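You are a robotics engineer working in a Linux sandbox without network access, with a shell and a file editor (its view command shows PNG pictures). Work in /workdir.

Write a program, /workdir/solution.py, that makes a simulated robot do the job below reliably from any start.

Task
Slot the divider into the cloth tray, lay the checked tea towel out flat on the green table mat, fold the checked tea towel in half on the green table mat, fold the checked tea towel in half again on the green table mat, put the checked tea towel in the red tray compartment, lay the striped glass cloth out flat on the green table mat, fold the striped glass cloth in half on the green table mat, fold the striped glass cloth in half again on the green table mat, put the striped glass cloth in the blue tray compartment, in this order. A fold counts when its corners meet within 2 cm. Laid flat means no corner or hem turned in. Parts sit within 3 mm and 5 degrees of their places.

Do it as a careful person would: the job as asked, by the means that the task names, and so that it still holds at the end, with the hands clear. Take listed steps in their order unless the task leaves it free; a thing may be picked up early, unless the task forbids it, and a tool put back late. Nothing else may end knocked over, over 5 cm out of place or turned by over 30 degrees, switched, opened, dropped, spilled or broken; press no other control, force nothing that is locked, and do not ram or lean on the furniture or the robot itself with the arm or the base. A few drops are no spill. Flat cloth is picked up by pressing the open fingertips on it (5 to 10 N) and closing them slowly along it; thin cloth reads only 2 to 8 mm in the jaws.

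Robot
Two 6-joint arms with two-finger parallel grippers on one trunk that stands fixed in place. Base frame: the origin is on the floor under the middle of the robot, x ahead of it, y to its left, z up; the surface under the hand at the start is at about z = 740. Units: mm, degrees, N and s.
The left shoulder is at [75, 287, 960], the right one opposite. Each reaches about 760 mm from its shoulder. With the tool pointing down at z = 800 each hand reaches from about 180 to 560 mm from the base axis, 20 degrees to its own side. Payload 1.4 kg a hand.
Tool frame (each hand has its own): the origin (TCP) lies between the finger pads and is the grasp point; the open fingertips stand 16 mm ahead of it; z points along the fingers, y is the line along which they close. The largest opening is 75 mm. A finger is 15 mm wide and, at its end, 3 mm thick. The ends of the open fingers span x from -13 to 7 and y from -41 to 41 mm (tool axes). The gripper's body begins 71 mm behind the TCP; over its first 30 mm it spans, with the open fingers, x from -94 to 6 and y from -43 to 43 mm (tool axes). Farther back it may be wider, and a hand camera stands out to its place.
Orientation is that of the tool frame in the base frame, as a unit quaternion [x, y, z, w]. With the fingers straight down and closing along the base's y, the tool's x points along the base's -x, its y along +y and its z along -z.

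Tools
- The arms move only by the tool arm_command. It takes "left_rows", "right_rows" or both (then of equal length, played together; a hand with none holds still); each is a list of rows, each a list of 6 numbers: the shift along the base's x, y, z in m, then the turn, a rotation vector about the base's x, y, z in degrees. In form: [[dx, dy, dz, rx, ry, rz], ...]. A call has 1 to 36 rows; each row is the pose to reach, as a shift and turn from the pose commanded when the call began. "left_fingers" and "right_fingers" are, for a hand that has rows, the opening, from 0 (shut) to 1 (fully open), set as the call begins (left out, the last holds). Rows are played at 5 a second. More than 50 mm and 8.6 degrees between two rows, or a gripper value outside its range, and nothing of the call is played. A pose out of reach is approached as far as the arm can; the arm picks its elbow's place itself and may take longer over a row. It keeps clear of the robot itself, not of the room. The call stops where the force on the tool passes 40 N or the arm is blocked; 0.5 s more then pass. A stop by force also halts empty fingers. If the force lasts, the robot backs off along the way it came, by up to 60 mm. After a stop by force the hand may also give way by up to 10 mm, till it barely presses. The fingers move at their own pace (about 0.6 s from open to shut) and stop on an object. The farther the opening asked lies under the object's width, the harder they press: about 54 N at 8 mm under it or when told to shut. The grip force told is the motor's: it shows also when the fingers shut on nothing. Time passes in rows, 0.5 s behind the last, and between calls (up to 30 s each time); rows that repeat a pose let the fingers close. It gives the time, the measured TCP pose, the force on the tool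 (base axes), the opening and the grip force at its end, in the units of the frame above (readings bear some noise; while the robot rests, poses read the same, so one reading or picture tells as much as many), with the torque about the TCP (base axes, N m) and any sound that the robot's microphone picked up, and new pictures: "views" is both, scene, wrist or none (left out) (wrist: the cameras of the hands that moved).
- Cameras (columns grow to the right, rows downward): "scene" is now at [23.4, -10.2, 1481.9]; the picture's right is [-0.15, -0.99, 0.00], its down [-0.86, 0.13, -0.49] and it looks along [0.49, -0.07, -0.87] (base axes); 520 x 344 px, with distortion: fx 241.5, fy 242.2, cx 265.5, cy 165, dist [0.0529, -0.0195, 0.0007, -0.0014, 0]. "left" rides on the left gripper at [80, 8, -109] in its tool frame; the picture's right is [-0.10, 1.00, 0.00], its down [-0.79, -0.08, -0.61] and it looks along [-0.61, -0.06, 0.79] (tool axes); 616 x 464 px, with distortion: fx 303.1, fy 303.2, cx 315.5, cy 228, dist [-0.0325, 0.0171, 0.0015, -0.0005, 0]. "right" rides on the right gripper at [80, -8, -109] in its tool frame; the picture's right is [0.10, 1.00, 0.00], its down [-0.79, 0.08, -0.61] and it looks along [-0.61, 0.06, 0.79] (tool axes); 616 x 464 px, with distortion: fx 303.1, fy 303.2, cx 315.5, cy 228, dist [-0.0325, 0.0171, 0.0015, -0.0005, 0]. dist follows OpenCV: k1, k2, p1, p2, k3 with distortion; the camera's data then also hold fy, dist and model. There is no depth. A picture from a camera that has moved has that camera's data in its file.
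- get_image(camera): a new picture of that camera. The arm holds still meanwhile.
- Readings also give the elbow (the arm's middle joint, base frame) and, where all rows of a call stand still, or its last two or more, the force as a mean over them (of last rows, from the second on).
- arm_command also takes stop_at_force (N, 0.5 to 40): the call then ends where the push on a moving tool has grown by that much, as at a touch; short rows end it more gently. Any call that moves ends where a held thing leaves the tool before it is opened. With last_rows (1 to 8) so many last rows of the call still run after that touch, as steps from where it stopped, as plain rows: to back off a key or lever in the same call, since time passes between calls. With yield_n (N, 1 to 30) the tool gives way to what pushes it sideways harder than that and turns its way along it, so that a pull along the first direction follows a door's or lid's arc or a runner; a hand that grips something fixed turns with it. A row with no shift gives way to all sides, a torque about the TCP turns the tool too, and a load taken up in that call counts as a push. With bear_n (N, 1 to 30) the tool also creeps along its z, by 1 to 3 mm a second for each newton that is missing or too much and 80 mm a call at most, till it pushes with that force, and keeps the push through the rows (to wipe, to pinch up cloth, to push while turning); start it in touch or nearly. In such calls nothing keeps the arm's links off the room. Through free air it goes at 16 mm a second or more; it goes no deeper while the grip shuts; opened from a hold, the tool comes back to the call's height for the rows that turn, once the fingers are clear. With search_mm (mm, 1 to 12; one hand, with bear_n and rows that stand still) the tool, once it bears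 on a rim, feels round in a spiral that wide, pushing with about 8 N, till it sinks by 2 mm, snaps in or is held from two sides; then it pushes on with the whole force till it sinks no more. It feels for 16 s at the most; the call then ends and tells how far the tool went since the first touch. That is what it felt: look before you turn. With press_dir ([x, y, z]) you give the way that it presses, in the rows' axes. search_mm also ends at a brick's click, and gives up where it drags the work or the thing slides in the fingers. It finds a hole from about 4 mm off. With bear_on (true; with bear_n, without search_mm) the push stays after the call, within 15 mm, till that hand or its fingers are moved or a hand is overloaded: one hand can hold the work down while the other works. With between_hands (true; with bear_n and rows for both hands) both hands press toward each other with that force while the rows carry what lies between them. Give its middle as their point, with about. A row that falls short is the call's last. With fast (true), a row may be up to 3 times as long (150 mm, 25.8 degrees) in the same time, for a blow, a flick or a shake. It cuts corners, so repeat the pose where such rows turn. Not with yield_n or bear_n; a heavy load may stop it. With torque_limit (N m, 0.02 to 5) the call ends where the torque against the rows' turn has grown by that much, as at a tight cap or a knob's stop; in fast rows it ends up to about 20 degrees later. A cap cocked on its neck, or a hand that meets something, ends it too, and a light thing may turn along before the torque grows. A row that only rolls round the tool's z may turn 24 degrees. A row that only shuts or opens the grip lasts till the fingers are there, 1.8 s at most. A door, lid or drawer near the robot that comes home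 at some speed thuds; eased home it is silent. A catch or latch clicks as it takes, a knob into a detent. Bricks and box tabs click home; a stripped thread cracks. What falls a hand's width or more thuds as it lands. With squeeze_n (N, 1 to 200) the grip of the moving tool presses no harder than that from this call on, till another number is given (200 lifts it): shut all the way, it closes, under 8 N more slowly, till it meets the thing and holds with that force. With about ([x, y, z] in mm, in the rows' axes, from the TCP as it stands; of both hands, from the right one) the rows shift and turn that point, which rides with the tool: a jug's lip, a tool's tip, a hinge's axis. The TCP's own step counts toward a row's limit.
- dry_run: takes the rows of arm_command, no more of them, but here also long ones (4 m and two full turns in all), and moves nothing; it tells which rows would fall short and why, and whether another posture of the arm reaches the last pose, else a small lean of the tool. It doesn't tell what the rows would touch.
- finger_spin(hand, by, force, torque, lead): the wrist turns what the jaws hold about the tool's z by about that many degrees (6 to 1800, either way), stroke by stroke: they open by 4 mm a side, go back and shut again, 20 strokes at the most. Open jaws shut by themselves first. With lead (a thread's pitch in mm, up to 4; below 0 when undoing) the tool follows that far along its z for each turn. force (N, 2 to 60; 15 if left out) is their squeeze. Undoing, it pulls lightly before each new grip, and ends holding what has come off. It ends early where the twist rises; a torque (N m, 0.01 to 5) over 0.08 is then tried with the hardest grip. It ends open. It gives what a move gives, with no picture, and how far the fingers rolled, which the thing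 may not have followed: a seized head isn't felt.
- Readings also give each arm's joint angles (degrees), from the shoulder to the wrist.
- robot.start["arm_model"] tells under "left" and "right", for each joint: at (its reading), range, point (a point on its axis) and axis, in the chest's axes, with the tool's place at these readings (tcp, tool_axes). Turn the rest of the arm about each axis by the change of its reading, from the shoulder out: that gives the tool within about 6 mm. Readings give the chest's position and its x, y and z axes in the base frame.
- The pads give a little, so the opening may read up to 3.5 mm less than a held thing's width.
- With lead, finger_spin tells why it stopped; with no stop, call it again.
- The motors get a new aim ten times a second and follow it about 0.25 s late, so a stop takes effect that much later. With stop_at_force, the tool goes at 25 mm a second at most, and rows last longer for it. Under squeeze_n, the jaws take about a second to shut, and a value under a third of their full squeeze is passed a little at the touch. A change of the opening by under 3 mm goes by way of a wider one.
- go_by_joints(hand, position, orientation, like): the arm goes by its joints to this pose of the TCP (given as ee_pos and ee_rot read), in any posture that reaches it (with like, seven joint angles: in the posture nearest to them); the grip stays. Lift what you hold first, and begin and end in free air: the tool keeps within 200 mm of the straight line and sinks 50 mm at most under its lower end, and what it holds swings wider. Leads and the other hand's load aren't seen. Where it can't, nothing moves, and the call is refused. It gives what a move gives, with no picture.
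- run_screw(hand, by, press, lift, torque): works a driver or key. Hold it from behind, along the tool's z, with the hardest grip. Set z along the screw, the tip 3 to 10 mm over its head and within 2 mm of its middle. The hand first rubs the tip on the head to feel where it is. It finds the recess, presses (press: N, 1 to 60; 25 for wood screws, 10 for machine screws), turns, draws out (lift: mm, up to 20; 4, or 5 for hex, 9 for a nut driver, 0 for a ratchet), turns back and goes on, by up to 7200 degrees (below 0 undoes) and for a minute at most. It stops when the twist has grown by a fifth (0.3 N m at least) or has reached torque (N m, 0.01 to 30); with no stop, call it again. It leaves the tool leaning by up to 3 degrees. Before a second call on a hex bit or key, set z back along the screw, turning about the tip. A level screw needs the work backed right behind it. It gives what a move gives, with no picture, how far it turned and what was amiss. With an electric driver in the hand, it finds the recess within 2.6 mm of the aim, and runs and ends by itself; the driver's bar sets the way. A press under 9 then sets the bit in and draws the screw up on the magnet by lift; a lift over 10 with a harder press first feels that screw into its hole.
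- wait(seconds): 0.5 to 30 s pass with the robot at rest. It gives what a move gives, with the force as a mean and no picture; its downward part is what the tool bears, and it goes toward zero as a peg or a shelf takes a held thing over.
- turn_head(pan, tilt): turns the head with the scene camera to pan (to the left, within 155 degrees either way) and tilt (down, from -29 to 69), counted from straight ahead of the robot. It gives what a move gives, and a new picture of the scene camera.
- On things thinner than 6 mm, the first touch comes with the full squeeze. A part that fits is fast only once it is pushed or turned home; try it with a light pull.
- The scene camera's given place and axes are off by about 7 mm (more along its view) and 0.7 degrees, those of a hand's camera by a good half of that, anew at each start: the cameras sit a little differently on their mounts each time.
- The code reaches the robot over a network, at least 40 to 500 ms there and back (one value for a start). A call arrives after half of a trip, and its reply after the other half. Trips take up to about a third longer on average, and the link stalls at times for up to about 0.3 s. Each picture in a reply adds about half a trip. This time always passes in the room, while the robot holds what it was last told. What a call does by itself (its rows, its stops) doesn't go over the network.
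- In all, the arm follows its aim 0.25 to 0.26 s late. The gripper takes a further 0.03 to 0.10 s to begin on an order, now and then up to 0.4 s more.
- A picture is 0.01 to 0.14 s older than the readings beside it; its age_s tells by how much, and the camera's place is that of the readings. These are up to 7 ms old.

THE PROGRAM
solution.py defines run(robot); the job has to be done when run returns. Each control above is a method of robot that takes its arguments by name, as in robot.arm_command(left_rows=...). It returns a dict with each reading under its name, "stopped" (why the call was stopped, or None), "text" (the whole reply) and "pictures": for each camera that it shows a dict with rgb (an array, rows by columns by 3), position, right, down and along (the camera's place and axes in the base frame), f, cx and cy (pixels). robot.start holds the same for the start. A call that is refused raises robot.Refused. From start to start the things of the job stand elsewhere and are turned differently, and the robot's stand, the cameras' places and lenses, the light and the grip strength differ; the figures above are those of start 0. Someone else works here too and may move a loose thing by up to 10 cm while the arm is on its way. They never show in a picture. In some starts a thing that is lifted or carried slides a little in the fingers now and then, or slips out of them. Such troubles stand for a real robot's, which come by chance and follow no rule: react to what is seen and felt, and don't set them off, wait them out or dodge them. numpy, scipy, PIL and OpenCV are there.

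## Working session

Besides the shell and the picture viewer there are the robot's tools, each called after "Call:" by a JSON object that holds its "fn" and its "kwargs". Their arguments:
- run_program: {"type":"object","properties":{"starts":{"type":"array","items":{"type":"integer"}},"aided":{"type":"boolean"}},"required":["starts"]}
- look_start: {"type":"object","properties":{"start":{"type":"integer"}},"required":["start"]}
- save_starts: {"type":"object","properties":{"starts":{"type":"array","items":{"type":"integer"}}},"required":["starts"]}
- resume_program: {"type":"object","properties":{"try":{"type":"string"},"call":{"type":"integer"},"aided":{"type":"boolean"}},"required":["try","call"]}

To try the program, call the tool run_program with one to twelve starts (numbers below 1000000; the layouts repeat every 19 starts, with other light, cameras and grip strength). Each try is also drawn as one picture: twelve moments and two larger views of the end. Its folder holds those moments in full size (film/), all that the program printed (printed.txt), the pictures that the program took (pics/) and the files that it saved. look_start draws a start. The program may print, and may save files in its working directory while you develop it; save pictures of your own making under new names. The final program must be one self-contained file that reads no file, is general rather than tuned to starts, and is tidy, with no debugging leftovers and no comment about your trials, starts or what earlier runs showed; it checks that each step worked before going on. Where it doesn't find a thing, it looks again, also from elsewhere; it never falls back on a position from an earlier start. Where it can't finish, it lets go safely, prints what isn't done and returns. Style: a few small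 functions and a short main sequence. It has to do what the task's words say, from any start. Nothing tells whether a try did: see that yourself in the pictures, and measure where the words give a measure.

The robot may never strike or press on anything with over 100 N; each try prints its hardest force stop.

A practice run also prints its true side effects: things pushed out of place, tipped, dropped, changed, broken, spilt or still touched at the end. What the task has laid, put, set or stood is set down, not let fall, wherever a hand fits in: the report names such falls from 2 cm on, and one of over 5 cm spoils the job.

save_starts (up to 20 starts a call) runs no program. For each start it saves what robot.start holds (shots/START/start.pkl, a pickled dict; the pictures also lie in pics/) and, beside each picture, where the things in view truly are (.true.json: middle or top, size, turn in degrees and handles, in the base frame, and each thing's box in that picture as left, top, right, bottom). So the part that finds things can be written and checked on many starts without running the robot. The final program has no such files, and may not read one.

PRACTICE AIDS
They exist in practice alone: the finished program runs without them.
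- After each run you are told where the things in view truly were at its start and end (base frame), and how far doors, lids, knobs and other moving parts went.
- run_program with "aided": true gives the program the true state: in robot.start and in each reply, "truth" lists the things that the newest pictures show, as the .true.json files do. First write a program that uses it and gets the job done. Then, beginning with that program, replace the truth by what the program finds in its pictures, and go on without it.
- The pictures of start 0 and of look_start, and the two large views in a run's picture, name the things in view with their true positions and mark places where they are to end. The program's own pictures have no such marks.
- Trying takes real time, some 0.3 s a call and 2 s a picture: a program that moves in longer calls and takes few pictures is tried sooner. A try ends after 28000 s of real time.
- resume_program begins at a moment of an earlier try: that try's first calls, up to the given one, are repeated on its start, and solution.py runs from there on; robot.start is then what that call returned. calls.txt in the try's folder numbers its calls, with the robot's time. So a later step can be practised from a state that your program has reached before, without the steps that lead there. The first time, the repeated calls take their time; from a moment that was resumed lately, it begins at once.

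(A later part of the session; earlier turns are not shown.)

```bash
cd /workdir; cat dev/p5_job.py dev/exp.py dev/dbg.py dev/build.py dev/e11.py dev/e14.py dev/rows.py
```

```text
# ---------------------------------------------------------------- the job

def see(rig, colour, wide=False):
    """The outline of the cloth of that colour, with the hands out of the way."""
    def finder(view):
        plan = Plan(view)
        mask = cloth_mask(plan, rig.mat, colour)
        DBG.top(view, "top", res=1.6, box=(250, 740, -290, 330))  #DBG
        return None if mask is None else Shape(plan, mask, rig.mat)

    rig.park(wide=wide)
    return search(rig, finder, colour + " cloth", rig.left)


def let_go(rig):
    """Sets down on the mat what the fingers hold, and opens them."""
    tips = {arm: arm.aim[0] + arm.aim[1] @ TIP for arm in rig.arms if 0.45 < arm.width < 15}
    if tips and max(place[2] for place in tips.values()) > MAT_Z + 15:
        middle = np.mean(list(tips.values()), 0)
        shift = np.clip(middle[:2], rig.mat_centre - [60, 60], rig.mat_centre + [-20, 60]) - middle[:2]
        rig.play({arm: [tip(place[:2] + shift / 2, max(place[2] - MAT_Z, 90), facing(0, 12)), tip(place[:2] + shift, 12, facing(0, 24))]
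                  for arm, place in tips.items()}, speed=120, hold=1)
    rig.grip(dict.fromkeys(rig.arms, 40))


def attempt(rig, step, *arguments):
    done = succeeds(step, rig, *arguments)
    if not done:
        let_go(rig)
    return done


def lay_flat(rig, colour, size):
    """Works on the cloth till it lies flat by the mat's near edge; gives its outline."""
    goal = rectangle(rig.mat_centre + ((size[0] - MAT_SIZE[0]) / 2 + 30) * towards(rig.mat_yaw), rig.mat_yaw, size)
    pairs, strokes = [[1, 0], [2, 3]], 0
    for step in range(STEPS):
        shape = see(rig, colour, wide=step == 0)
        corners, short = shape.fit(size)
        placed = np.linalg.norm(corners - goal, axis=1).max() < 20 and within(rig.mat, corners, 4).all()
        DBG.hook(rig, shape, step)  #DBG
        DBG.say("flat?", colour, f"on {shape.on_mat:.2f} area {shape.area / np.prod(size):.2f}", short.max(1), sides_of(shape.corners), (corners - goal).mean(0), yaw_of(corners), placed)  #DBG
        if placed and short.max() < 11 + strokes:
            return shape
        if shape.on_mat < 0.5:
            attempt(rig, fetch, shape.corners, goal + [5, size[1] / 3 - 85])
        elif short.max() < 30 and strokes < 4:
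            strokes += 1
            attempt(rig, smooth, shape.corners, corners if placed else goal)
        else:
            attempt(rig, hang, shape.corners, goal, pairs[0])
            pairs, strokes = pairs[::-1], 0
    raise Trouble(f"the {colour} cloth would not lie flat")
SIZES={'red':(300,400),'blue':(280,280)}
def cu_pose(arm,xy,d,lo=-20):
    for lean in range(lo,60,4):
        ax=facing(arm.bearing(xy),lean); cam=ax@arm.mount[1]
        place=at(xy,MAT_Z)-cam@unit([0,-0.26,1])*d-ax@arm.mount[0]
        if arm.reaches(place,ax): break
    return place,ax
def over(rig,xy,name,arm=None,r=135,d=340,res=1.):
    arm=arm or rig.right
    rig.play({arm:[raised(arm.aim,40),cu_pose(arm,xy,d)]},hold=2,fingers={arm:75},speed=240)
    rx,ry=np.broadcast_to(r,2)
    DBG.top(rig.look(arm),name,res=res,z=745,box=(int(xy[0])-rx,int(xy[0])+rx,int(xy[1])-ry,int(xy[1])+ry))
def begin(robot):
    rig=Rig(DBG.wrap(robot)); DBG.watch=''
    rig.park(wide=True); find_mat(rig)
    for a in rig.arms: calibrate(rig,a); rig.park(wide=True)
    DBG.mark(rig,'cal'); return rig
def guarded(f):
    def g(robot):
        try: f(robot)
        except Exception:
            import traceback; DBG.say('CRASH',traceback.format_exc()[-900:])
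    return g
def crop(rig,name,box=(170,50,380,230)):
    v=rig.look(); DBG.img(name,cv2.resize(v.rgb[box[1]:box[3],box[0]:box[2]],None,fx=1.6,fy=1.6,interpolation=cv2.INTER_CUBIC))
def report(name,shape,size):
    c,short=shape.fit(size); out=(np.abs((shape.border-c.mean(0))@np.array([towards(yaw_of(c)),towards(yaw_of(c)+90)]).T)-np.divide(size,2)).max(0)
    DBG.say('FOLD',name,f'area {shape.area/np.prod(size):.2f}',short.max(1),'out',out,sides_of(shape.corners),c.mean(0),yaw_of(c)); return c
def put(rig,q,tray,colour,mode,o=48,outside=8):
    R=rig.right; c=(tray[0]+tray[1][:,0]*FLOOR_AT[colour])[:2]; yaw=heading(tray[1][:,0]); y0=yaw_of(q)
    s=sides_of(q); size=(s[1]+s[3])/2,(s[0]+s[2])/2; G=rectangle(c,yaw,size)
    w={'A':[.5,0,0,.5],'E':[.5,0,0,.5],'C':[.5,0,0,.5],'B':[0,0,.5,.5],'D':[0,0,0,1]}[mode]
    e=np.dot(w,q); out=unit(e-q.mean(0)); inner=o-outside+(14 if mode=='D' else 0)
    a=e-out*(inner-o/2); g=np.dot(w,G); lay=unit(g-c); L=2*np.linalg.norm(g-c)-inner
    if mode=='C': lay=-lay; g=2*c-g
    b=g-lay*(inner-5); hy=heading(out)+90
    lean=next(l for l in range(0,48,3) if R.reaches(*tip(b,10,facing(hy+yaw-y0,l))[:2]) or l==45) if mode!='B' else 0
    ax=stance(R,a,hy,lean); bx=turn([0,0,yaw-y0])@ax
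    DBG.say('PUT',mode,a,b,lean,L)
    pinch(rig,{R:(a,turn(5*np.r_[left_of(out),0])@ax)},o,least=2.5)
    if mode=='A':
        rig.move({R:[tip(a,20,ax),tip(a+45*out+[(b-a)[0]*.4,0],85,ax),tip(b-130*lay,85,bx),tip(b-30*lay,60,bx),tip(b,30,bx),tip(b,14,bx)]},speed=90,hold=1)
    else:
        rig.move({R:[tip(a,20,ax),tip(a-out*L*.6,L*.8,ax),tip(a-out*L*.7,L+85,ax)]},speed=100)
        rig.move({R:[tip(b-lay*(L-5),L+85,bx),tip(b-lay*(L-5),L+25,bx)]},speed=120,hold=3); crop(rig,'hang'+mode,(250,40,460,220))
        rig.move({R:[tip(b-lay*(L-10),L,bx),tip(b-lay*L*.25,L*.28+5,bx),tip(b-5*lay,20,bx),tip(b,13,bx)]},speed=80,hold=1)
    rig.grip({R:22}); rig.move({R:[(R.aim[0]+at(20*lay,2),R.aim[1]),(R.aim[0]+at(22*lay,60),R.aim[1])]},speed=60)
    over(rig,c,'put'+mode)
import pickle, sys, os, time, cv2, numpy as np
np.set_printoptions(precision=1,suppress=True,linewidth=200)
class Proxy:
    def __init__(s,robot,d): s._r=robot; s._d=d; s.start=robot.start; s.Refused=robot.Refused
    def __getattr__(s,n):
        f=getattr(s._r,n)
        def g(**k):
            s._d.n+=1
            r=f(**k)
            if 't' in r: s._d.t=r['t']
            if r.get('truth'): s._d.truth.update({t['name']:t for t in r['truth']})
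            return r
        return g
class Dbg:
    def __init__(s): s.n=0; s.t=0; s.truth={}; s.f=None; s.t0=time.time(); s.k=0
    def wrap(s,robot):
        s.f=open('log.txt','w'); s.truth.update({t['name']:t for t in robot.start.get('truth',[])}); return Proxy(robot,s)
    def say(s,*a):
        print(f'[{s.n} {s.t:.0f}s]',*[np.round(x,2) if isinstance(x,float) else x for x in a],file=s.f or sys.stdout,flush=True)
    def keep(s,name,o):
        if s.f: pickle.dump(o,open(f'k_{name}.pkl','wb'))
    def img(s,name,rgb):
        if s.f: cv2.imwrite(f'x_{s.n:03d}_{name}.png',np.ascontiguousarray(rgb[...,::-1]))
        else: s.last=rgb
    def moved(s,rig,arms,reply):
        k=2
        while sys._getframe(k).f_code.co_name in('move','carry','go','<lambda>'): k+=1
        who=sys._getframe(k).f_code.co_name
        if who in('grip','park','jump'): who=sys._getframe(k+1).f_code.co_name+'.'+who
        s.say('  .',who,*[f"|{a.side[0]} {a.pose[0]} e{a.pose[0]-a.aim[0]} Fz{a.force[2]:.0f} w{a.width} t{np.degrees(a.pose[1][2,1]):.1f}" for a in arms],reply['stopped'] or '')
        extra=[l for l in reply['text'].split('\n') if not l.startswith(('left_','right_','chest','head','t:','stops so')) and 'joints allow' not in l]
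        if extra: s.say('    !',extra)
    def view(s,rig,name,view):
        if not s.f: return
        pickle.dump(dict(view.__dict__,truth=dict(s.truth),mat=rig.mat),open(f'v_{s.n:03d}_{name}.pkl','wb')); s.img(name,view.rgb)
        c=[f"{n[:7]} {np.array(t['corners']).astype(int).tolist()} top {t['top_z']}" for n,t in s.truth.items() if 'corners' in t and n[:7] in getattr(s,'watch','checked striped')]
        if c: s.say('  pic',name,*c)
    def gaps(s,dye):
        t=s.truth.get({'red':'checked tea towel','blue':'striped glass cloth'}[dye])
        if not t: return ''
        c=np.array(t['corners'])[:,:2]; d=np.linalg.norm(c[:,None]-c,axis=2)
        pr=min((((0,1),(2,3)),((0,3),(1,2))),key=lambda p:d[p[0]]+d[p[1]])
        return f"TRUE pairs {[(c[a]-c[b]).astype(int).tolist() for a,b in pr]} all {d.max():.0f} top {t['top_z']} c {c.astype(int).tolist()}"
    def box(s,view,rays,corners):
        im=np.ascontiguousarray(view.rgb.copy())
        for i in range(8):
            for j in (1,2,4):
                if not i&j: cv2.polylines(im,[np.round(view.pixels(np.linspace(corners[i],corners[i+j],12))*16).astype(np.int32)],False,(0,255,255),1,cv2.LINE_8,4)
        for u,v in view.pixels(view.place+100*rays@view.axes.T).round().astype(int): im[v%im.shape[0],u%im.shape[1]]=(255,0,255)
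        s.img('box',im)
    def mark(s,rig,name,**more):
        rig.take(rig.robot.wait(seconds=.5))
        st=dict(arms=[dict(a.__dict__) for a in rig.arms],rig={k:v for k,v in rig.__dict__.items() if k not in('robot','arms','left','right')},n=s.n,more=more,t=s.t)
        pickle.dump(st,open(f'm_{name}.pkl','wb')); s.say('MARK',name,'call',s.n,f'real {time.time()-s.t0:.0f}')
    def resume(s,robot,G,run,name):
        st=pickle.load(open(f'/workdir/runs/{run}/m_{name}.pkl','rb'))
        rig=G['Rig'].__new__(G['Rig']); rig.robot=s.wrap(robot); rig.__dict__.update(st['rig']); s.n=st['n']; s.t=st['t']
        s.say('resume',robot.start.get('t'),st['t'],robot.start.get('left_ee_pos'),st['arms'][0]['reading'][0],robot.start.get('right_ee_pos'),st['arms'][1]['reading'][0])
        rig.arms=tuple(G['Arm'].__new__(G['Arm']) for _ in range(2))
        for a,d in zip(rig.arms,st['arms']): a.push=0.; a.adrift=False; a.__dict__.update(d)
        rig.left,rig.right=rig.arms; s.more=st['more']
        return rig
DBG=Dbg()
def topview(view,z=741,res=1.5,box=(250,880,-300,450)):
    X,Y=np.meshgrid(np.arange(box[1],box[0],-res),np.arange(box[3],box[2],-res),indexing='ij')
    uv=view.pixels(np.c_[X.ravel(),Y.ravel(),np.full(X.size,z)]).reshape(*X.shape,2).astype(np.float32)
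    im=cv2.remap(view.rgb,uv[...,0],uv[...,1],cv2.INTER_CUBIC)
    for x in range(300,box[1],100):
        for y in range(-600,box[3],100):
            u,v=int((box[3]-y)/res),int((box[1]-x)/res); cv2.drawMarker(im,(u,v),(0,0,0),0,5)
    return im
Dbg.top=lambda s,view,name='top',**k: s.img(name,topview(view,**k))
Dbg.shot=lambda s,rig,arm=None: rig.look(arm)
def variant(n,tag):
    for k in range(1000):
        try: os.close(os.open(f'/workdir/dev/lock/{tag}_{k}',os.O_CREAT|os.O_EXCL)); return k%n
        except FileExistsError: pass
Dbg.variant=lambda s,n,tag: variant(n,tag)
Dbg.hook=lambda s,*a: None
import sys,glob,re
parts=sorted(glob.glob('/workdir/dev/p[0-9]_*.py'))
if sys.argv[1]=='final':
    s='\n\n'.join(open(p).read() for p in parts)
    s=''.join(l for l in s.splitlines(True) if '#DBG' not in l)
    open('/workdir/solution.py','w').write(s)
else:
    s='\n\n'.join(open(p).read() for p in parts)
    s="import sys; sys.path.insert(0,'/workdir/dev')\nfrom dbg import DBG\n"+s
    open('/workdir/dev/full.py','w').write(s)
    if sys.argv[1]!='lib':
        if sys.argv[1]!='dev': s+='\n\n'+open(sys.argv[1]).read()
        open('/workdir/solution.py','w').write(s)
exec(open('/workdir/dev/exp.py').read())
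@guarded
def run(robot):
    V=DBG.variant(10,'f'); rig=begin(robot); L,R=rig.arms; DBG.say('VARIANT',V)
    try: slot_divider(rig)
    except Trouble as t: DBG.say('TROUBLE',t)
    for n,colour in enumerate(('red','blue')):
        size=SIZES[colour]; DBG.mark(rig,'start'+colour)
        shape=lay_flat(rig,colour,size); DBG.mark(rig,'flat'+colour); DBG.top(rig.look(),'flat',res=1.6,box=(270,700,-270,210))
        attempt(rig,fold_sideways,shape,size); size=size[0],size[1]/2
        shape=see(rig,colour); q=report('half',shape,size); over(rig,q.mean(0),'half',L,(175,135),420,1.3)
        rig.park(); DBG.mark(rig,'half'+colour)
        attempt(rig,fold_crossways,shape,size); size=size[0]/2,size[1]
        shape=see(rig,colour); q=report('quarter',shape,size); over(rig,q.mean(0),'quarter')
        rig.park(wide=True); tray=spot_tray(rig.look(),0,('red','blue')[n:]); DBG.mark(rig,'quarter'+colour,tray=tray)
        attempt(rig,put,shape.corners,tray,colour,'ABCDE'[(V+2*n)%5])
    rig.park(wide=True)
exec(open('/workdir/dev/exp.py').read())
def both(rig,name):
    DBG.img(name,np.hstack([rig.look(a).rgb[40:400,130:500][::-1,::-1] for a in rig.arms]+[cv2.resize(rig.look().rgb[75:195,215:338],(369,360),interpolation=cv2.INTER_CUBIC)]))
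@guarded
def run(robot):
    V=DBG.variant(99,'j')
    rig=DBG.resume(robot,globals(),'034_start103','halfred'); DBG.watch=''; L,R=rig.arms; DBG.say('VARIANT',V)
    shape=see(rig,'red'); size=(300,200); report('half',shape,size)
    ends=shape.span(shape.corners[1:3].mean(0),shape.corners[[0,3]].mean(0)); along=unit(ends[1]-ends[0]); lay=-left_of(along)
    spots={arm:(xy:=end+arm.sign*24*along,stance(arm,xy,heading(arm.sign*along),24)) for arm,end in zip(rig.arms,ends)}
    touch(rig,spots,72,7); both(rig,'b_touch')
    rig.grip({L:0,R:0},squeeze=6,rows=8); rig.grip({L:0,R:0},squeeze=50); both(rig,'b_pinch')
    def carry(*steps,**k): rig.move({h:[tip(xy+ah*lay-h.sign*sp*along,z,ax) for ah,z,sp in steps] for h,(xy,ax) in spots.items()},**k)
    carry((0,25,0),(0,60,2),speed=100,hold=2); both(rig,'b_lift')
    carry((0,150,2),speed=100,hold=3); both(rig,'b_hang')
    carry((0,150,10),speed=100,hold=3); both(rig,'b_taut')
    carry((-40,146,8),(-10,112,8),(55,30,8),(105,10,6),(115,5,2),speed=80,hold=1)
    sweep_off(rig,dict.fromkeys(spots,lay)); shape=see(rig,'red'); q=report('quarter',shape,(150,200)); over(rig,q.mean(0),'quarter')
import sys,glob,re,os
from PIL import Image, ImageDraw
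# rows.py run pattern scale [starts] : one row per start
run,pat,sc=sys.argv[1],sys.argv[2],float(sys.argv[3]); only=sys.argv[4].split(',') if len(sys.argv)>4 else None
rows=[]
lo,hi=(run.split('-')*2)[:2]
for d in sorted([d for d in glob.glob('/workdir/runs/*_start*') if lo<=os.path.basename(d)[:3]<=hi],key=lambda d:(os.path.basename(d)[:3],int(d.split('start')[1]))):
    if only and d.split('start')[1] not in only: continue
    v=re.search(r'VARIANT (\S+)',open(d+'/log.txt').read())
    fs=[f for f in sorted(glob.glob(d+'/x_*.png')) if re.search(pat,os.path.basename(f))]
    ims=[]
    for f in fs:
        i=Image.open(f).convert('RGB'); i=i.resize((int(i.width*sc),int(i.height*sc)),Image.LANCZOS); dr=ImageDraw.Draw(i)
        n=d.split('start')[1]+(' v'+v.group(1) if v else '')+' '+os.path.basename(f)[2:-4]; dr.rectangle([0,0,6*len(n),11],fill='black'); dr.text((1,0),n,fill='yellow'); ims.append(i)
    if ims: rows.append(ims)
per=int(os.environ.get('PER',1)); rows=[sum(rows[k:k+per],[]) for k in range(0,len(rows),per)]
W=max(sum(i.width for i in r) for r in rows); H=sum(max(i.height for i in r) for r in rows)
M=Image.new('RGB',(W,H)); y=0
for r in rows:
    x=0
    for i in r: M.paste(i,(x,y)); x+=i.width
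    y+=max(i.height for i in r)
M.save('/workdir/v.png'); print(M.size)
```

```bash
cd /workdir; cat dev/p2_divider.py; cat dev/e13.py; cat dev/last.sh; nproc; free -g
```

```text
# ---------------------------------------------------------------- tray and divider

FLOOR_Z, RIM_Z = 746.0, 780.0
TRAY_INSIDE = (378.0, 238.0)
FLOOR_SIZE, FLOOR_AT = (173.0, 234.0), {"red": 100.5, "blue": -100.5}
DIVIDER = np.array([236.0, 14.0, 52.0])
BOX = np.array([[x, y, z] for x in (-0.5, 0.5) for y in (-0.5, 0.5) for z in (-0.5, 0.5)])


def beyond(view, rays, corners):
    """By about how many pixels the rays pass outside the convex body with these corners."""
    local = (corners - view.place) @ view.axes
    planes = np.cross(local[:, None], local).reshape(-1, 3)
    planes = planes[((planes @ local.T).max(1) < 1e-3) & planes.any(1)]
    return 300 * (rays @ planes.T / np.hypot(planes[:, 0], planes[:, 1])).max(1)


def fit_pose(misfit, pose, spread):
    """The pose near the given one that fits best, and its points' median misfit."""
    def errors(x, scale):
        misses = misfit(*remounted(*pose, x * spread))
        return np.r_[np.sign(misses) * scale * np.sqrt(np.log1p((misses / scale) ** 2) * 40 / len(misses)), x]

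    x = np.zeros(6)
    for scale in (12, 4, 1.5):
        x = least_squares(errors, x, args=(scale,), max_nfev=15).x
    pose = remounted(*pose, x * spread)
    return pose, np.median(np.abs(misfit(*pose)))


def thinned(points, count=250):
    return points[::len(points) // count + 1]


def fit_tray(view, guess, colours=("red", "blue"), divider=None):
    """The tray's pose (middle of its floor) from where its coloured floors meet wood, or None."""
    rays = {}
    for colour in colours:
        points, _, _, outer = outline(view.rgb, blobs(ndi.binary_opening(dyed(view.rgb, colour, 2.1), iterations=2), 300))
        keep = np.linalg.norm(view.ground(points, FLOOR_Z) - (guess[0] + guess[1][:, 0] * FLOOR_AT[colour])[:2], axis=1) < 175
        if divider:
            keep &= beyond(view, view.rays(points), divider[0] + BOX * DIVIDER @ divider[1].T) > 9
        rays[colour] = view.rays(thinned(points[keep & (outer[:, 1] > 1.15 * outer[:, 2])]))
    if sum(map(len, rays.values())) < 60:
        return None

    def misfit(place, axes):
        rim = place + (BOX[::2] * [*TRAY_INSIDE, 0] + UP * (RIM_Z - FLOOR_Z)) @ axes.T
        floors = {c: place + (BOX[::2] * [*FLOOR_SIZE, 0] + [FLOOR_AT[c], 0, 0]) @ axes.T for c in rays}
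        return np.concatenate([np.maximum(beyond(view, rays[c], floors[c]), beyond(view, rays[c], rim)) for c in rays])

    pose, miss = fit_pose(misfit, guess, np.array([10, 10, 1.5, 0.3, 0.3, 3]))
    DBG.say("tray", pose[0], turn_vector(pose[1]), miss)  #DBG
    return pose if miss < 1.5 else None


def spot_tray(view, yaw, colours=("red", "blue")):
    plan, middles = Plan(view, FLOOR_Z, box=(250, 890, -640, -100)), []
    for colour in colours:
        plain = ndi.distance_transform_edt(dyed(plan.rgb, colour, 1.9) & plan.seen) * plan.step > 35
        if not plain.any():
            return None
        middles.append(plan.places[plain].mean(0))
    yaw = heading(middles[0] - middles[1]) if len(middles) == 2 else yaw
    middle = np.mean([m - FLOOR_AT[c] * towards(yaw) for c, m in zip(colours, middles)], 0)
    return fit_tray(view, (at(middle, FLOOR_Z), turn([0, 0, yaw])), colours)


def is_dark_wood(rgb):
    r, g, b = cv2.GaussianBlur(rgb.astype(np.float32), (0, 0), 0.8).transpose(2, 0, 1) + 2
    return (g < 85) & (r > 1.02 * g) & (r < 2 * g) & (r > 1.22 * b) & (g > b)


def off_tray(view, rays, tray):
    shell = tray[0] + (BOX * [TRAY_INSIDE[0] + 12, TRAY_INSIDE[1] + 12, RIM_Z - TABLE_Z] + 14 * UP) @ tray[1].T
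    return beyond(view, rays, shell) > 1.5


def fit_divider(view, guess, spread, tray=None):
    """The divider's pose (its middle) from its dark outline, leaving out what may be the tray's wall; or None."""
    points, _, inner, outer = outline(view.rgb, blobs(ndi.binary_opening(is_dark_wood(view.rgb)), 60), 3.0)
    if len(points) < 40:
        return None
    rays = view.rays(points)
    near = np.abs(beyond(view, rays, guess[0] + BOX * DIVIDER @ guess[1].T)) < 4 + 4500 / np.linalg.norm(guess[0] - view.place)
    rays = thinned(rays[near & (outer.max(1) > 1.25 * inner.max(1)) & (tray is None or off_tray(view, rays, tray))])
    if len(rays) < 40:
        return None
    pose, miss = fit_pose(lambda place, axes: beyond(view, rays, place + BOX * DIVIDER @ axes.T), guess, np.array(spread))
    DBG.say("divider", pose[0], heading(pose[1][:, 0]), pose[1][2, :2] * 57.3, miss, len(rays))  #DBG
    DBG.box(view, rays, pose[0] + BOX * DIVIDER @ pose[1].T)  #DBG
    return pose if miss < 1 + 300 / np.linalg.norm(pose[0] - view.place) else None


def spot_divider(view, tray):
    """The divider where it stands outside the tray."""
    z = TABLE_Z + DIVIDER[2] / 2
    plan = Plan(view, z, 3.0, (280, 880, -600, 200))
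    free = off_tray(view, view.rays(plan.pixels), tray).reshape(plan.seen.shape)
    dark = plan.redraw(is_dark_wood(view.rgb).astype(np.float32)) * free
    cells, best = np.stack(np.mgrid[-52:53, -52:53], -1) * plan.step, (0.35, None, None)
    for yaw in range(-90, 90, 2):
        along, across = np.abs(cells @ towards(yaw)), np.abs(cells @ towards(yaw + 90))
        bar, ring = (along < 130) & (across < 13), (along < 150) & (across < 30)
        score = cv2.filter2D(dark, -1, bar / bar.sum() - 0.5 * (ring & ~bar) / (ring & ~bar).sum())
        if score.max() > best[0]:
            best = score.max(), plan.places.reshape(-1, 2)[score.argmax()], yaw
    DBG.say("bar", best)  #DBG
    return None if best[1] is None else fit_divider(view, (at(best[1], z), turn([0, 0, best[2]])), [8, 8, 0, 0, 0, 3], tray)


# How the hand holds the divider: from above, near the end that its camera sees.
HOLD = np.array([-62.0, 0.0, 19.0]), facing(0, 20)


def joined(pose, relative):
    return pose[0] + pose[1] @ relative[0], pose[1] @ relative[1]


def inverse(pose):
    return -pose[1].T @ pose[0], pose[1].T


def raised(pose, height):
    return pose[0] + height * UP, pose[1]


def take_divider(rig, tray, divider):
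    """Grips the divider; gives its pose, or None."""
    arm = rig.right
    for back, height in ((35, 60), (18, 36)):
        rig.play({arm: [joined(divider, (HOLD[0] + [-back, 0, height], HOLD[1]))]}, hold=2, fingers={arm: 34}, squeeze_n=200)
        divider = fit_divider(rig.look(arm), divider, [8, 8, 0, 0, 0, 3], tray)
        if divider is None:
            return None
    if rig.play({arm: [raised(joined(divider, HOLD), 28), joined(divider, HOLD)]}, speed=60, hold=1):
        return None
    rig.grip({arm: 0}, rows=3)
    return divider if 9 < arm.width < 17 else None


def slot_pose(tray, along=0.0, across=0.0, lift=0.0, tilt=0.0, swing=0.0):
    """A pose of the divider, counted from its seat at the lower corner of the end by the mat."""
    seat, corner = tray[1] @ turn([0, 0, -90]), DIVIDER * [0.5, 0, 0.5]
    axes = seat @ turn([0, 0, swing]) @ turn([0, -tilt, 0])
    return tray[0] + seat @ [along - corner[0], across, lift] + axes @ corner, axes


def slot_state(tray, pose):
    """The five numbers of slot_pose for a pose of the divider."""
    place, axes = joined(inverse(slot_pose(tray)), pose)
    corner = DIVIDER * [0.5, 0, 0.5]
    return np.r_[place + corner - axes @ corner, np.degrees(np.arcsin(axes[2, 0])), heading(axes[:, 0])]


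def wiggle(start, end, swing, rows=18):
    """Slot states from start to end, with a swing about them that dies away."""
    return [np.add(start, np.subtract(end, start) * min(1, 1.3 * k / rows)) + np.multiply(swing, np.sin(k * 1.05) * min(1, (rows - k) / 6))
            for k in range(1, rows + 1)]


def insert_divider(rig, tray):
    """Sets one end of the held divider into its slot, draws it to the wall and lowers the other end."""
    arm, held, rim = rig.right, inverse(HOLD), RIM_Z - FLOOR_Z

    def go(states, **options):
        rig.move({arm: [joined(slot_pose(tray, *state), inverse(held)) for state in states]}, **options)
        DBG.say("slot", np.array(states[-1], float), slot_state(tray, joined(arm.pose, held)))  #DBG
        if arm.width < 9:
            raise Mishap("the divider has left the fingers")
        return slot_state(tray, joined(arm.pose, held))

    rig.move({arm: [raised(arm.aim, max(5.0, RIM_Z + 63 - arm.aim[0][2]))]}, speed=80)
    go([(14, 32, rim + 14, 6, 0)], speed=120, hold=2)
    view = rig.look(arm)
    held = joined(inverse(arm.pose), fit_divider(view, joined(arm.pose, held), [6, 1, 1, 0, 0, 0.5]) or joined(arm.pose, held))
    tray = fit_tray(view, tray, divider=joined(arm.pose, held)) or tray
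    DBG.say("held", joined(HOLD, held)[0], turn_vector(joined(HOLD, held)[1]))  #DBG
    go([(9, 0, rim + 12, 6, 0)], speed=60)
    for short, width in ((9, 4), (13, 7), (24, 4)):
        if go(wiggle((short, 0, rim + 4, 6, 0), (short, 0, 20, 6, 0), (0, width, 0, 0, 0)))[2] < 27:
            break
    else:
        raise Mishap("the divider's end rests on the rim")
    for start, end, width in ((short, -8, short / 5), (5, -5, 5), (6, -5, 9)):
        if go(wiggle((start, 0, 20, 6, 0), (end, 0, 20, 6, 0), (0, width, 0, 0, 0), 12 if end < -5 else 18))[0] < 2.5:
            break
    if go(wiggle((-7, 0, 20, 6, 0), (-7, 0, 14, 0, 0), (0, 0, 0, 0, 1.5)))[3] > 3:
        go(wiggle((-9, 0, 14, 0, 0), (-9, 0, 14, 0, 0), (0, 0, 0, 0, 3)))
    _, _, lift, tilt, _ = go([(0, 0, -7, 0, 0)], speed=30, hold=2)
    rig.look(arm)  #DBG
    if lift > 6 or tilt > 1.6:
        raise Mishap("the divider does not go down")


def divider_is_seated(rig, tray):
    arm = rig.right
    rig.play({arm: [(at(tray[0][:2] - [40, 0], 880), facing(0, 12))]}, hold=2)
    view = rig.look(arm)
    tray = fit_tray(view, tray, divider=slot_pose(tray)) or tray
    seen = fit_divider(view, slot_pose(tray), [0, 0, 5, 0, 3, 0])
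    return seen is not None and -9 < seen[0][2] - slot_pose(tray)[0][2] < 2 and abs(seen[1][2, 0]) < 0.025


def succeeds(step, *arguments):
    try:
        step(*arguments)
    except Mishap as mishap:
        print(f"{step.__name__}: {mishap}")
        DBG.say("MISHAP", step.__name__, mishap)  #DBG
        return False
    return True


def slot_divider(rig):
    arm = rig.right
    for _ in range(5):
        tray = search(rig, lambda view: spot_tray(view, rig.mat_yaw), "tray", arm)
        stand = take_divider(rig, tray, search(rig, lambda view: spot_divider(view, tray), "divider", arm))
        if stand and not any(succeeds(insert_divider, rig, tray) for _ in range(3) if arm.width > 9) and arm.width > 9:
            rig.play({arm: [raised(arm.aim, 40), raised(joined(stand, HOLD), 60), raised(joined(stand, HOLD), -2)]}, speed=80, hold=2)
        rig.grip({arm: 34})
        rig.play({arm: [raised(arm.aim, 60)]})
        seated = stand and divider_is_seated(rig, tray)
        rig.park(wide=True)
        if seated:
            return
    raise Trouble("the divider would not go into its slot")
exec(open('/workdir/dev/exp.py').read())
STEPS=8
def corners_cu(rig,q,pair,name):
    jobs=dict(zip(rig.arms,q[pair]))
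    rig.play({a:[raised(a.aim,30),cu_pose(a,xy,190)] for a,xy in jobs.items()},hold=2,fingers={a:75 for a in jobs},speed=240)
    ims=[]
    for a,xy in jobs.items():
        c=xy+unit(q.mean(0)-xy)*25
        import dbg; ims.append(dbg.topview(rig.look(a),z=743,res=.6,box=(int(c[0])-50,int(c[0])+50,int(c[1])-55,int(c[1])+55)))
    DBG.img(name,np.hstack(ims))
def RELEASE(rig,ends,ahead):
    o=lambda a:a.sign*left_of(ahead)
    if REL==0:
        rig.move({a:[tip(xy,1,ax,5)] for a,(xy,ax) in ends.items()},speed=50,hold=1)
        rig.move({a:[tip(xy+o(a)*10,1,ax,5)] for a,(xy,ax) in ends.items()},speed=90,hold=3,fingers=dict.fromkeys(ends,50),squeeze_n=200)
    elif REL==1:
        rig.move({a:[tip(xy,14,ax)] for a,(xy,ax) in ends.items()},speed=50,hold=1); rig.grip(dict.fromkeys(ends,60),rows=3)
    else:
        rig.move({a:[tip(xy,3,ax)] for a,(xy,ax) in ends.items()},speed=50,hold=1); rig.grip(dict.fromkeys(ends,50))
@guarded
def run(robot):
    global REL,INSET
    V=DBG.variant(6,'i'); rig=begin(robot); L,R=rig.arms; DBG.say('VARIANT',V); REL=V//2; INSET=14
    colour=['red','blue'][V%2]; size=SIZES[colour]
    DBG.hook=lambda rig,shape,step: step>1 and corners_cu(rig,shape.corners,[1,0],'cu')
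    shape=lay_flat(rig,colour,size)
    goal=rectangle(rig.mat_centre+((size[0]-MAT_SIZE[0])/2+30)*towards(rig.mat_yaw),rig.mat_yaw,size)
    DBG.say('FLIP'); attempt(rig,hang,shape.corners,goal,[2,3]); DBG.hook=lambda rig,shape,step: corners_cu(rig,shape.corners,[1,0],'cu')
    globals()['STEPS']=4; lay_flat(rig,colour,size)
rm -f /workdir/v.png
R=${R:-$(ls -dt /workdir/runs/*/ | head -1)}; echo $R; date
cut -c1-${W:-170} $R/log.txt | tail -${N:-60}
python3 /workdir/dev/mont.py /workdir/v.png ${1:-4} ${2:-0.75} $(ls $R/x_*.png | grep -v -E "${X:-scene}")
2
               total        used        free      shared  buff/cache   available
Mem:               3           0           3           0           0           3
Swap:              0           0           0
```

```bash
cd /workdir; python3 dev/rows.py 034-037 'half|quarter' 0.8; ls runs | tail -40
```

```text
(764, 648)
028_start1
028_start2
029_start0
029_start1
029_start10
029_start2
029_start3
029_start4
029_start5
029_start6
029_start7
029_start9
030_start9
031_start9
032_start9
033_start9
034_start100
034_start101
034_start102
034_start103
034_start104
035_start105
035_start106
035_start107
035_start108
035_start109
035_start110
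036_start111
036_start112
036_start113
036_start114
036_start115
036_start116
037_start117
037_start118
037_start119
037_start120
037_start121
037_start122
038_start103
```

```bash
cd /workdir; python3 dev/rows.py 034 'half|quarter' 1.3
```

```text
(1242, 1053)
```

View /workdir/v.png

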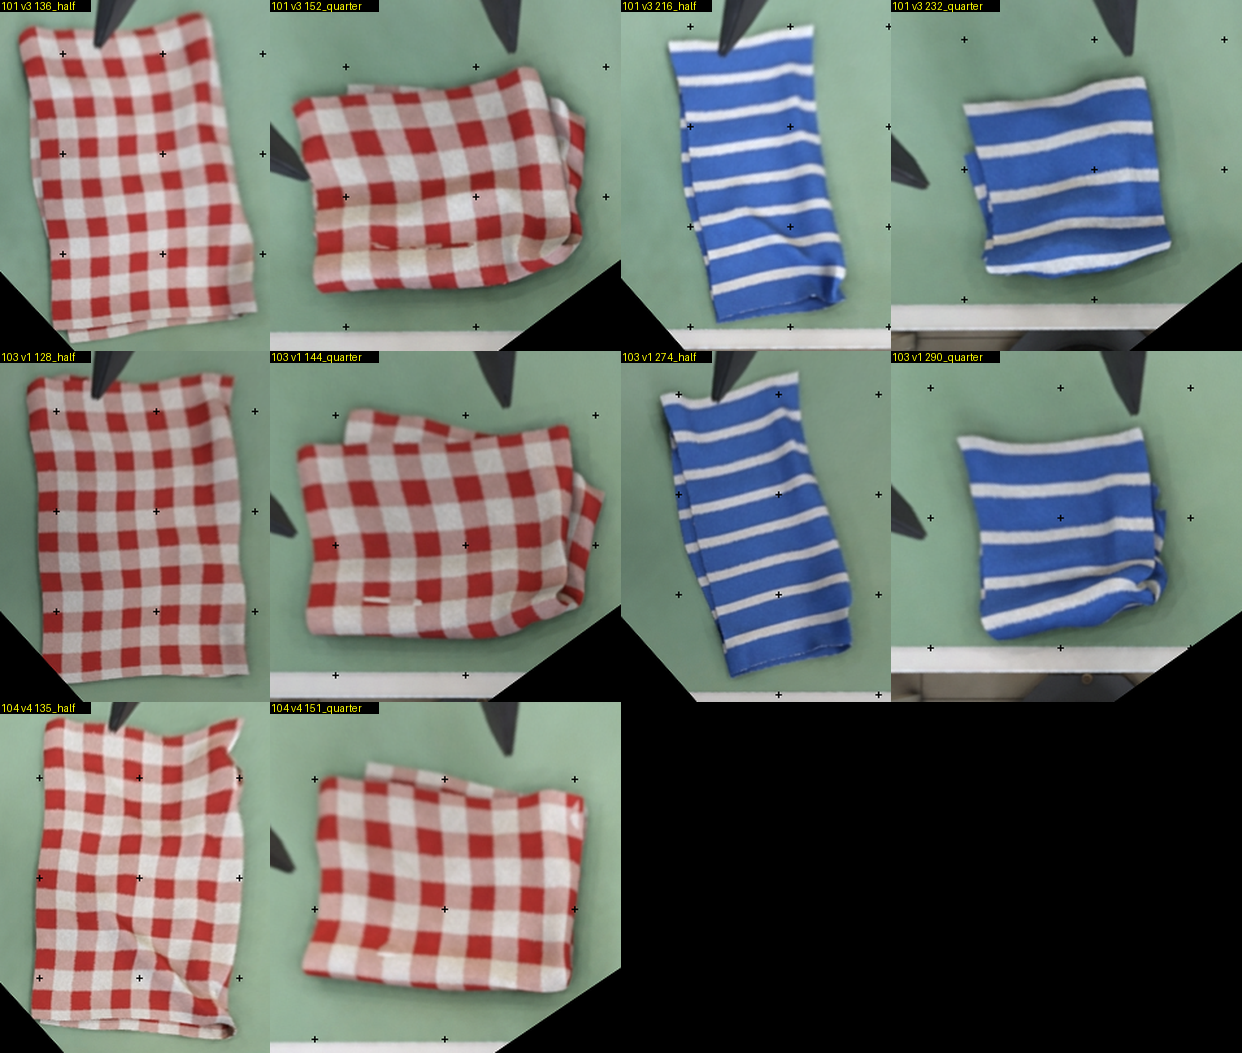

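```bash
cd /workdir; ls runs/034_start103/ | grep x_ | tr '\n' ' '; sed -n '/MARK halfred/,/MARK quarterred/p' runs/034_start103/log.txt | cut -c1-200; sed -n '/MARK halfred/,/MARK quarterred/p' runs/034_start104/log.txt | cut -c1-200; ls runs/038_start103/ runs/038_start103/film
```

```text
x_054_scene.png x_055_box.png x_055_scene.png x_057_box.png x_057_right.png x_059_box.png x_059_right.png x_064_box.png x_064_right.png x_070_right.png x_074_box.png x_074_right.png x_078_scene.png x_078_top.png x_087_scene.png x_087_top.png x_095_scene.png x_099_scene.png x_099_top.png x_106_scene.png x_106_top.png x_108_flat.png x_108_scene.png x_121_scene.png x_126_scene.png x_126_top.png x_128_half.png x_128_left.png x_137_scene.png x_142_scene.png x_142_top.png x_144_quarter.png x_144_right.png x_146_scene.png x_155_hangB.png x_155_scene.png x_160_putB.png x_160_right.png x_163_scene.png x_163_top.png x_172_scene.png x_172_top.png x_180_scene.png x_184_scene.png x_184_top.png x_191_scene.png x_191_top.png x_198_scene.png x_198_top.png x_205_scene.png x_205_top.png x_212_scene.png x_212_top.png x_220_scene.png x_224_scene.png x_224_top.png x_231_scene.png x_231_top.png x_238_scene.png x_238_top.png x_245_scene.png x_245_top.png x_252_scene.png x_252_top.png x_254_flat.png x_254_scene.png x_267_scene.png x_272_scene.png x_272_top.png x_274_half.png x_274_left.png x_283_scene.png x_288_scene.png x_288_top.png x_290_quarter.png x_290_right.png x_292_scene.png x_301_hangD.png x_301_scene.png x_306_putD.png x_306_right.png [130 241s] MARK halfred call 130 real 440
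[131 245s]   . touch |l [482.6  -2.2 787.2] e[1.9 1.4 3.7] Fz0 w71.8 t0.2 |r [ 485.5 -161.9  785.1] e[ 0.6 -1.8  1.6] Fz2 w71.8 t-0.3 
[132 247s]   . touch |l [483.3  -3.2 770.1] e[2.5 0.5 3.6] Fz2 w71.8 t0.2 |r [ 486.9 -160.6  769. ] e[ 1.9 -0.5  2.5] Fz0 w71.8 t-0.4 
[133 248s]   . touch |l [477.3  -0.1 760.4] e[-1.   4.1 -0. ] Fz7 w71.8 t-0.3 |r [ 479.7 -162.6  759.5] e[-3.4 -3.  -1. ] Fz7 w71.8 t0.7 
[134 255s]   . pinch.grip |l [476.8  -1.2 760.1] e[-1.4  3.  -0.3] Fz6 w4.4 t-0.6 |r [ 480.9 -161.7  759.5] e[-2.1 -2.1 -1. ] Fz7 w10.6 t0.4 
[135 256s]   . pinch.grip |l [476.9  -1.3 760. ] e[-1.3  2.9 -0.4] Fz6 w3.5 t-0.6 |r [ 482.1 -160.7  759.7] e[-0.9 -1.  -0.7] Fz7 w3.3 t0.1 
[136 261s]   . lay_by_crease |l [557.5   1.4 904.8] e[-2.2  0.9  2.3] Fz0 w3.4 t9.7 |r [ 561.3 -158.6  905.4] e[-2.7  1.5  2.9] Fz0 w3.3 t-3.6 
[138 265s]   . lay_by_crease |l [405.5  -8.7 766.4] e[ 5.7 -2.9  2.9] Fz1 w3.4 t1.2 |r [ 408.1 -158.8  764.2] e[4.  3.5 0.7] Fz0 w3.3 t-0.7 
[139 271s]   . sweep_off.grip |l [401.8  -6.4 765.5] e[ 2.  -0.6  2.1] Fz0 w15.8 t0.3 |r [ 406.9 -159.3  764.1] e[2.9 3.  0.6] Fz0 w16.0 t-0.6 
[140 273s]   . sweep_off |l [359.7  -5.2 805.9] e[-0.2  1.7 -2.6] Fz-3 w15.8 t-0.4 |r [ 362.4 -164.5  806.5] e[-1.6 -1.1 -1.9] Fz-2 w16.0 t0.2 
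[141 277s]   . see.park |l [323.6 354.9 959.5] e[-0.6 -1.2 -0.5] Fz0 w15.8 t-0.4 |r [ 323.8 -354.7  960.9] e[-0.4  1.5  0.9] Fz0 w16.0 t0.1 
[142 277s] FOLD quarter area 1.24 [2.4 2.  9.2 9.2] out [22.5 23.3] [207.9 153.7 207.9 142.3] [415.  -85.6] 2.22
[143 281s]   . over |r [ 372.6 -112.3  945.6] e[0.1 3.7 1.4] Fz1 w74.6 t-0.1 
[145 285s]   . run.park |l [214.3 521.5 959.5] e[-0.7  0.3 -0.5] Fz-0 w15.8 t-0.1 |r [ 214.6 -520.4  959.2] e[-0.4  0.8 -0.8] Fz0 w74.6 t-0.1 
[146 285s] tray [ 582.3 -420.5  745.2] [ 0.3 -0.   0.2] 0.44
[147 287s] MARK quarterred call 147 real 538
[137 260s] MARK halfred call 137 real 436
[138 264s]   . touch |l [509.5 -15.8 783.2] e[-0.5  2.2 -0.2] Fz1 w71.7 t0.0 |r [ 502.2 -173.3  785.8] e[ 1.3 -0.6  2.3] Fz2 w72.3 t-0.3 
[139 265s]   . touch |l [511.1 -17.8 768.9] e[1.1 0.3 2.4] Fz0 w71.7 t0.2 |r [ 501.3 -173.1  768.6] e[ 0.4 -0.4  2.1] Fz0 w72.3 t-0.2 
[140 267s]   . touch |l [508.4 -15.5 760.2] e[-0.5  2.8 -0.2] Fz8 w71.7 t-0.2 |r [ 495.8 -174.2  759. ] e[-4.8 -1.9 -1.5] Fz6 w72.2 t0.8 
[141 274s]   . pinch.grip |l [509.1 -16.4 759.7] e[ 0.2  1.9 -0.7] Fz7 w5.7 t-0.1 |r [ 497.6 -173.3  758.6] e[-3.  -1.  -1.8] Fz7 w6.8 t0.5 
[142 275s]   . pinch.grip |l [509.1 -16.4 759.7] e[ 0.2  1.9 -0.7] Fz8 w5.7 t-0.1 |r [ 497.6 -173.3  758.6] e[-3.  -1.  -1.8] Fz7 w6.8 t0.5 
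[143 280s]   . lay_by_crease |l [586.4 -19.8 901.4] e[-2.5  0.8 -1.1] Fz1 w3.4 t19.5 |r [ 579.7 -178.4  904.5] e[-0.   0.9  2.1] Fz-1 w3.2 t-4.0 
[145 284s]   . lay_by_crease |l [435.1 -16.1 767.7] e[ 6.  -2.8  4.2] Fz-0 w3.4 t1.5 |r [ 435.3 -165.4  771.6] e[15.2  2.6  8.1] Fz3 w3.2 t-3.1 
[146 290s]   . sweep_off.grip |l [431.9 -14.  766.3] e[ 2.7 -0.7  2.9] Fz0 w15.8 t0.9 |r [ 424.9 -167.9  765.5] e[4.8 0.  2.1] Fz1 w16.4 t-1.4 
[147 292s]   . sweep_off |l [388.3 -10.  805.1] e[-0.9  1.  -3.4] Fz-3 w15.8 t-0.5 |r [ 378.3 -166.7  807.2] e[-1.9 -1.1 -1.3] Fz-4 w16.4 t-0.0 
[148 297s]   . see.park |l [323.1 356.5 961.4] e[-0.9  0.4  1.4] Fz-0 w15.8 t-0.2 |r [ 323.1 -356.   959.8] e[-0.9  0.1 -0.2] Fz0 w16.4 t0.2 
[149 297s] FOLD quarter area 1.20 [-2.  -1.5  2.2  2.2] out [17.1  9.9] [200.2 161.7 201.1 158.6] [ 424.5 -101.4] -3.84
[150 300s]   . over |r [ 393.8 -120.7  948.2] e[0.8 1.8 1.2] Fz-1 w74.9 t0.1 
[152 304s]   . run.park |l [214.6 520.4 960. ] e[-0.1 -0.8  0. ] Fz-1 w15.8 t0.0 |r [ 214.1 -521.2  960.7] e[-0.7  0.   0.7] Fz-2 w74.9 t-0.2 
[153 304s] tray [ 564.  -424.4  745.4] [ 0.2 -0.   0.4] 0.46
[154 306s] MARK quarterred call 154 real 542
runs/038_start103/:
calls.txt
film
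film.png
log.txt
pics
printed.txt
solution.py
v_132_scene.pkl
v_136_left.pkl
v_137_right.pkl
v_138_scene.pkl
v_141_left.pkl
v_142_right.pkl
v_143_scene.pkl
v_145_left.pkl
v_146_right.pkl
v_147_scene.pkl
v_149_left.pkl
v_150_right.pkl
v_151_scene.pkl
v_153_left.pkl
v_154_right.pkl
v_155_scene.pkl
v_162_scene.pkl
v_164_right.pkl
x_132_scene.png
x_132_top.png
x_136_left.png
x_137_right.png
x_138_b_touch.png
x_138_scene.png
x_141_left.png
x_142_right.png
x_143_b_pinch.png
x_143_scene.png
x_145_left.png
x_146_right.png
x_147_b_lift.png
x_147_scene.png
x_149_left.png
x_150_right.png
x_151_b_hang.png
x_151_scene.png
x_153_left.png
x_154_right.png
x_155_b_taut.png
x_155_scene.png
x_162_scene.png
x_162_top.png
x_164_quarter.png
x_164_right.png

runs/038_start103/film:
00_0s.png
01_18s.png
02_46s.png
03_63s.png
04_86s.png
05_108s.png
06_150s.png
07_181s.png
08_226s.png
09_253s.png
10_270s.png
11_288s.png
```

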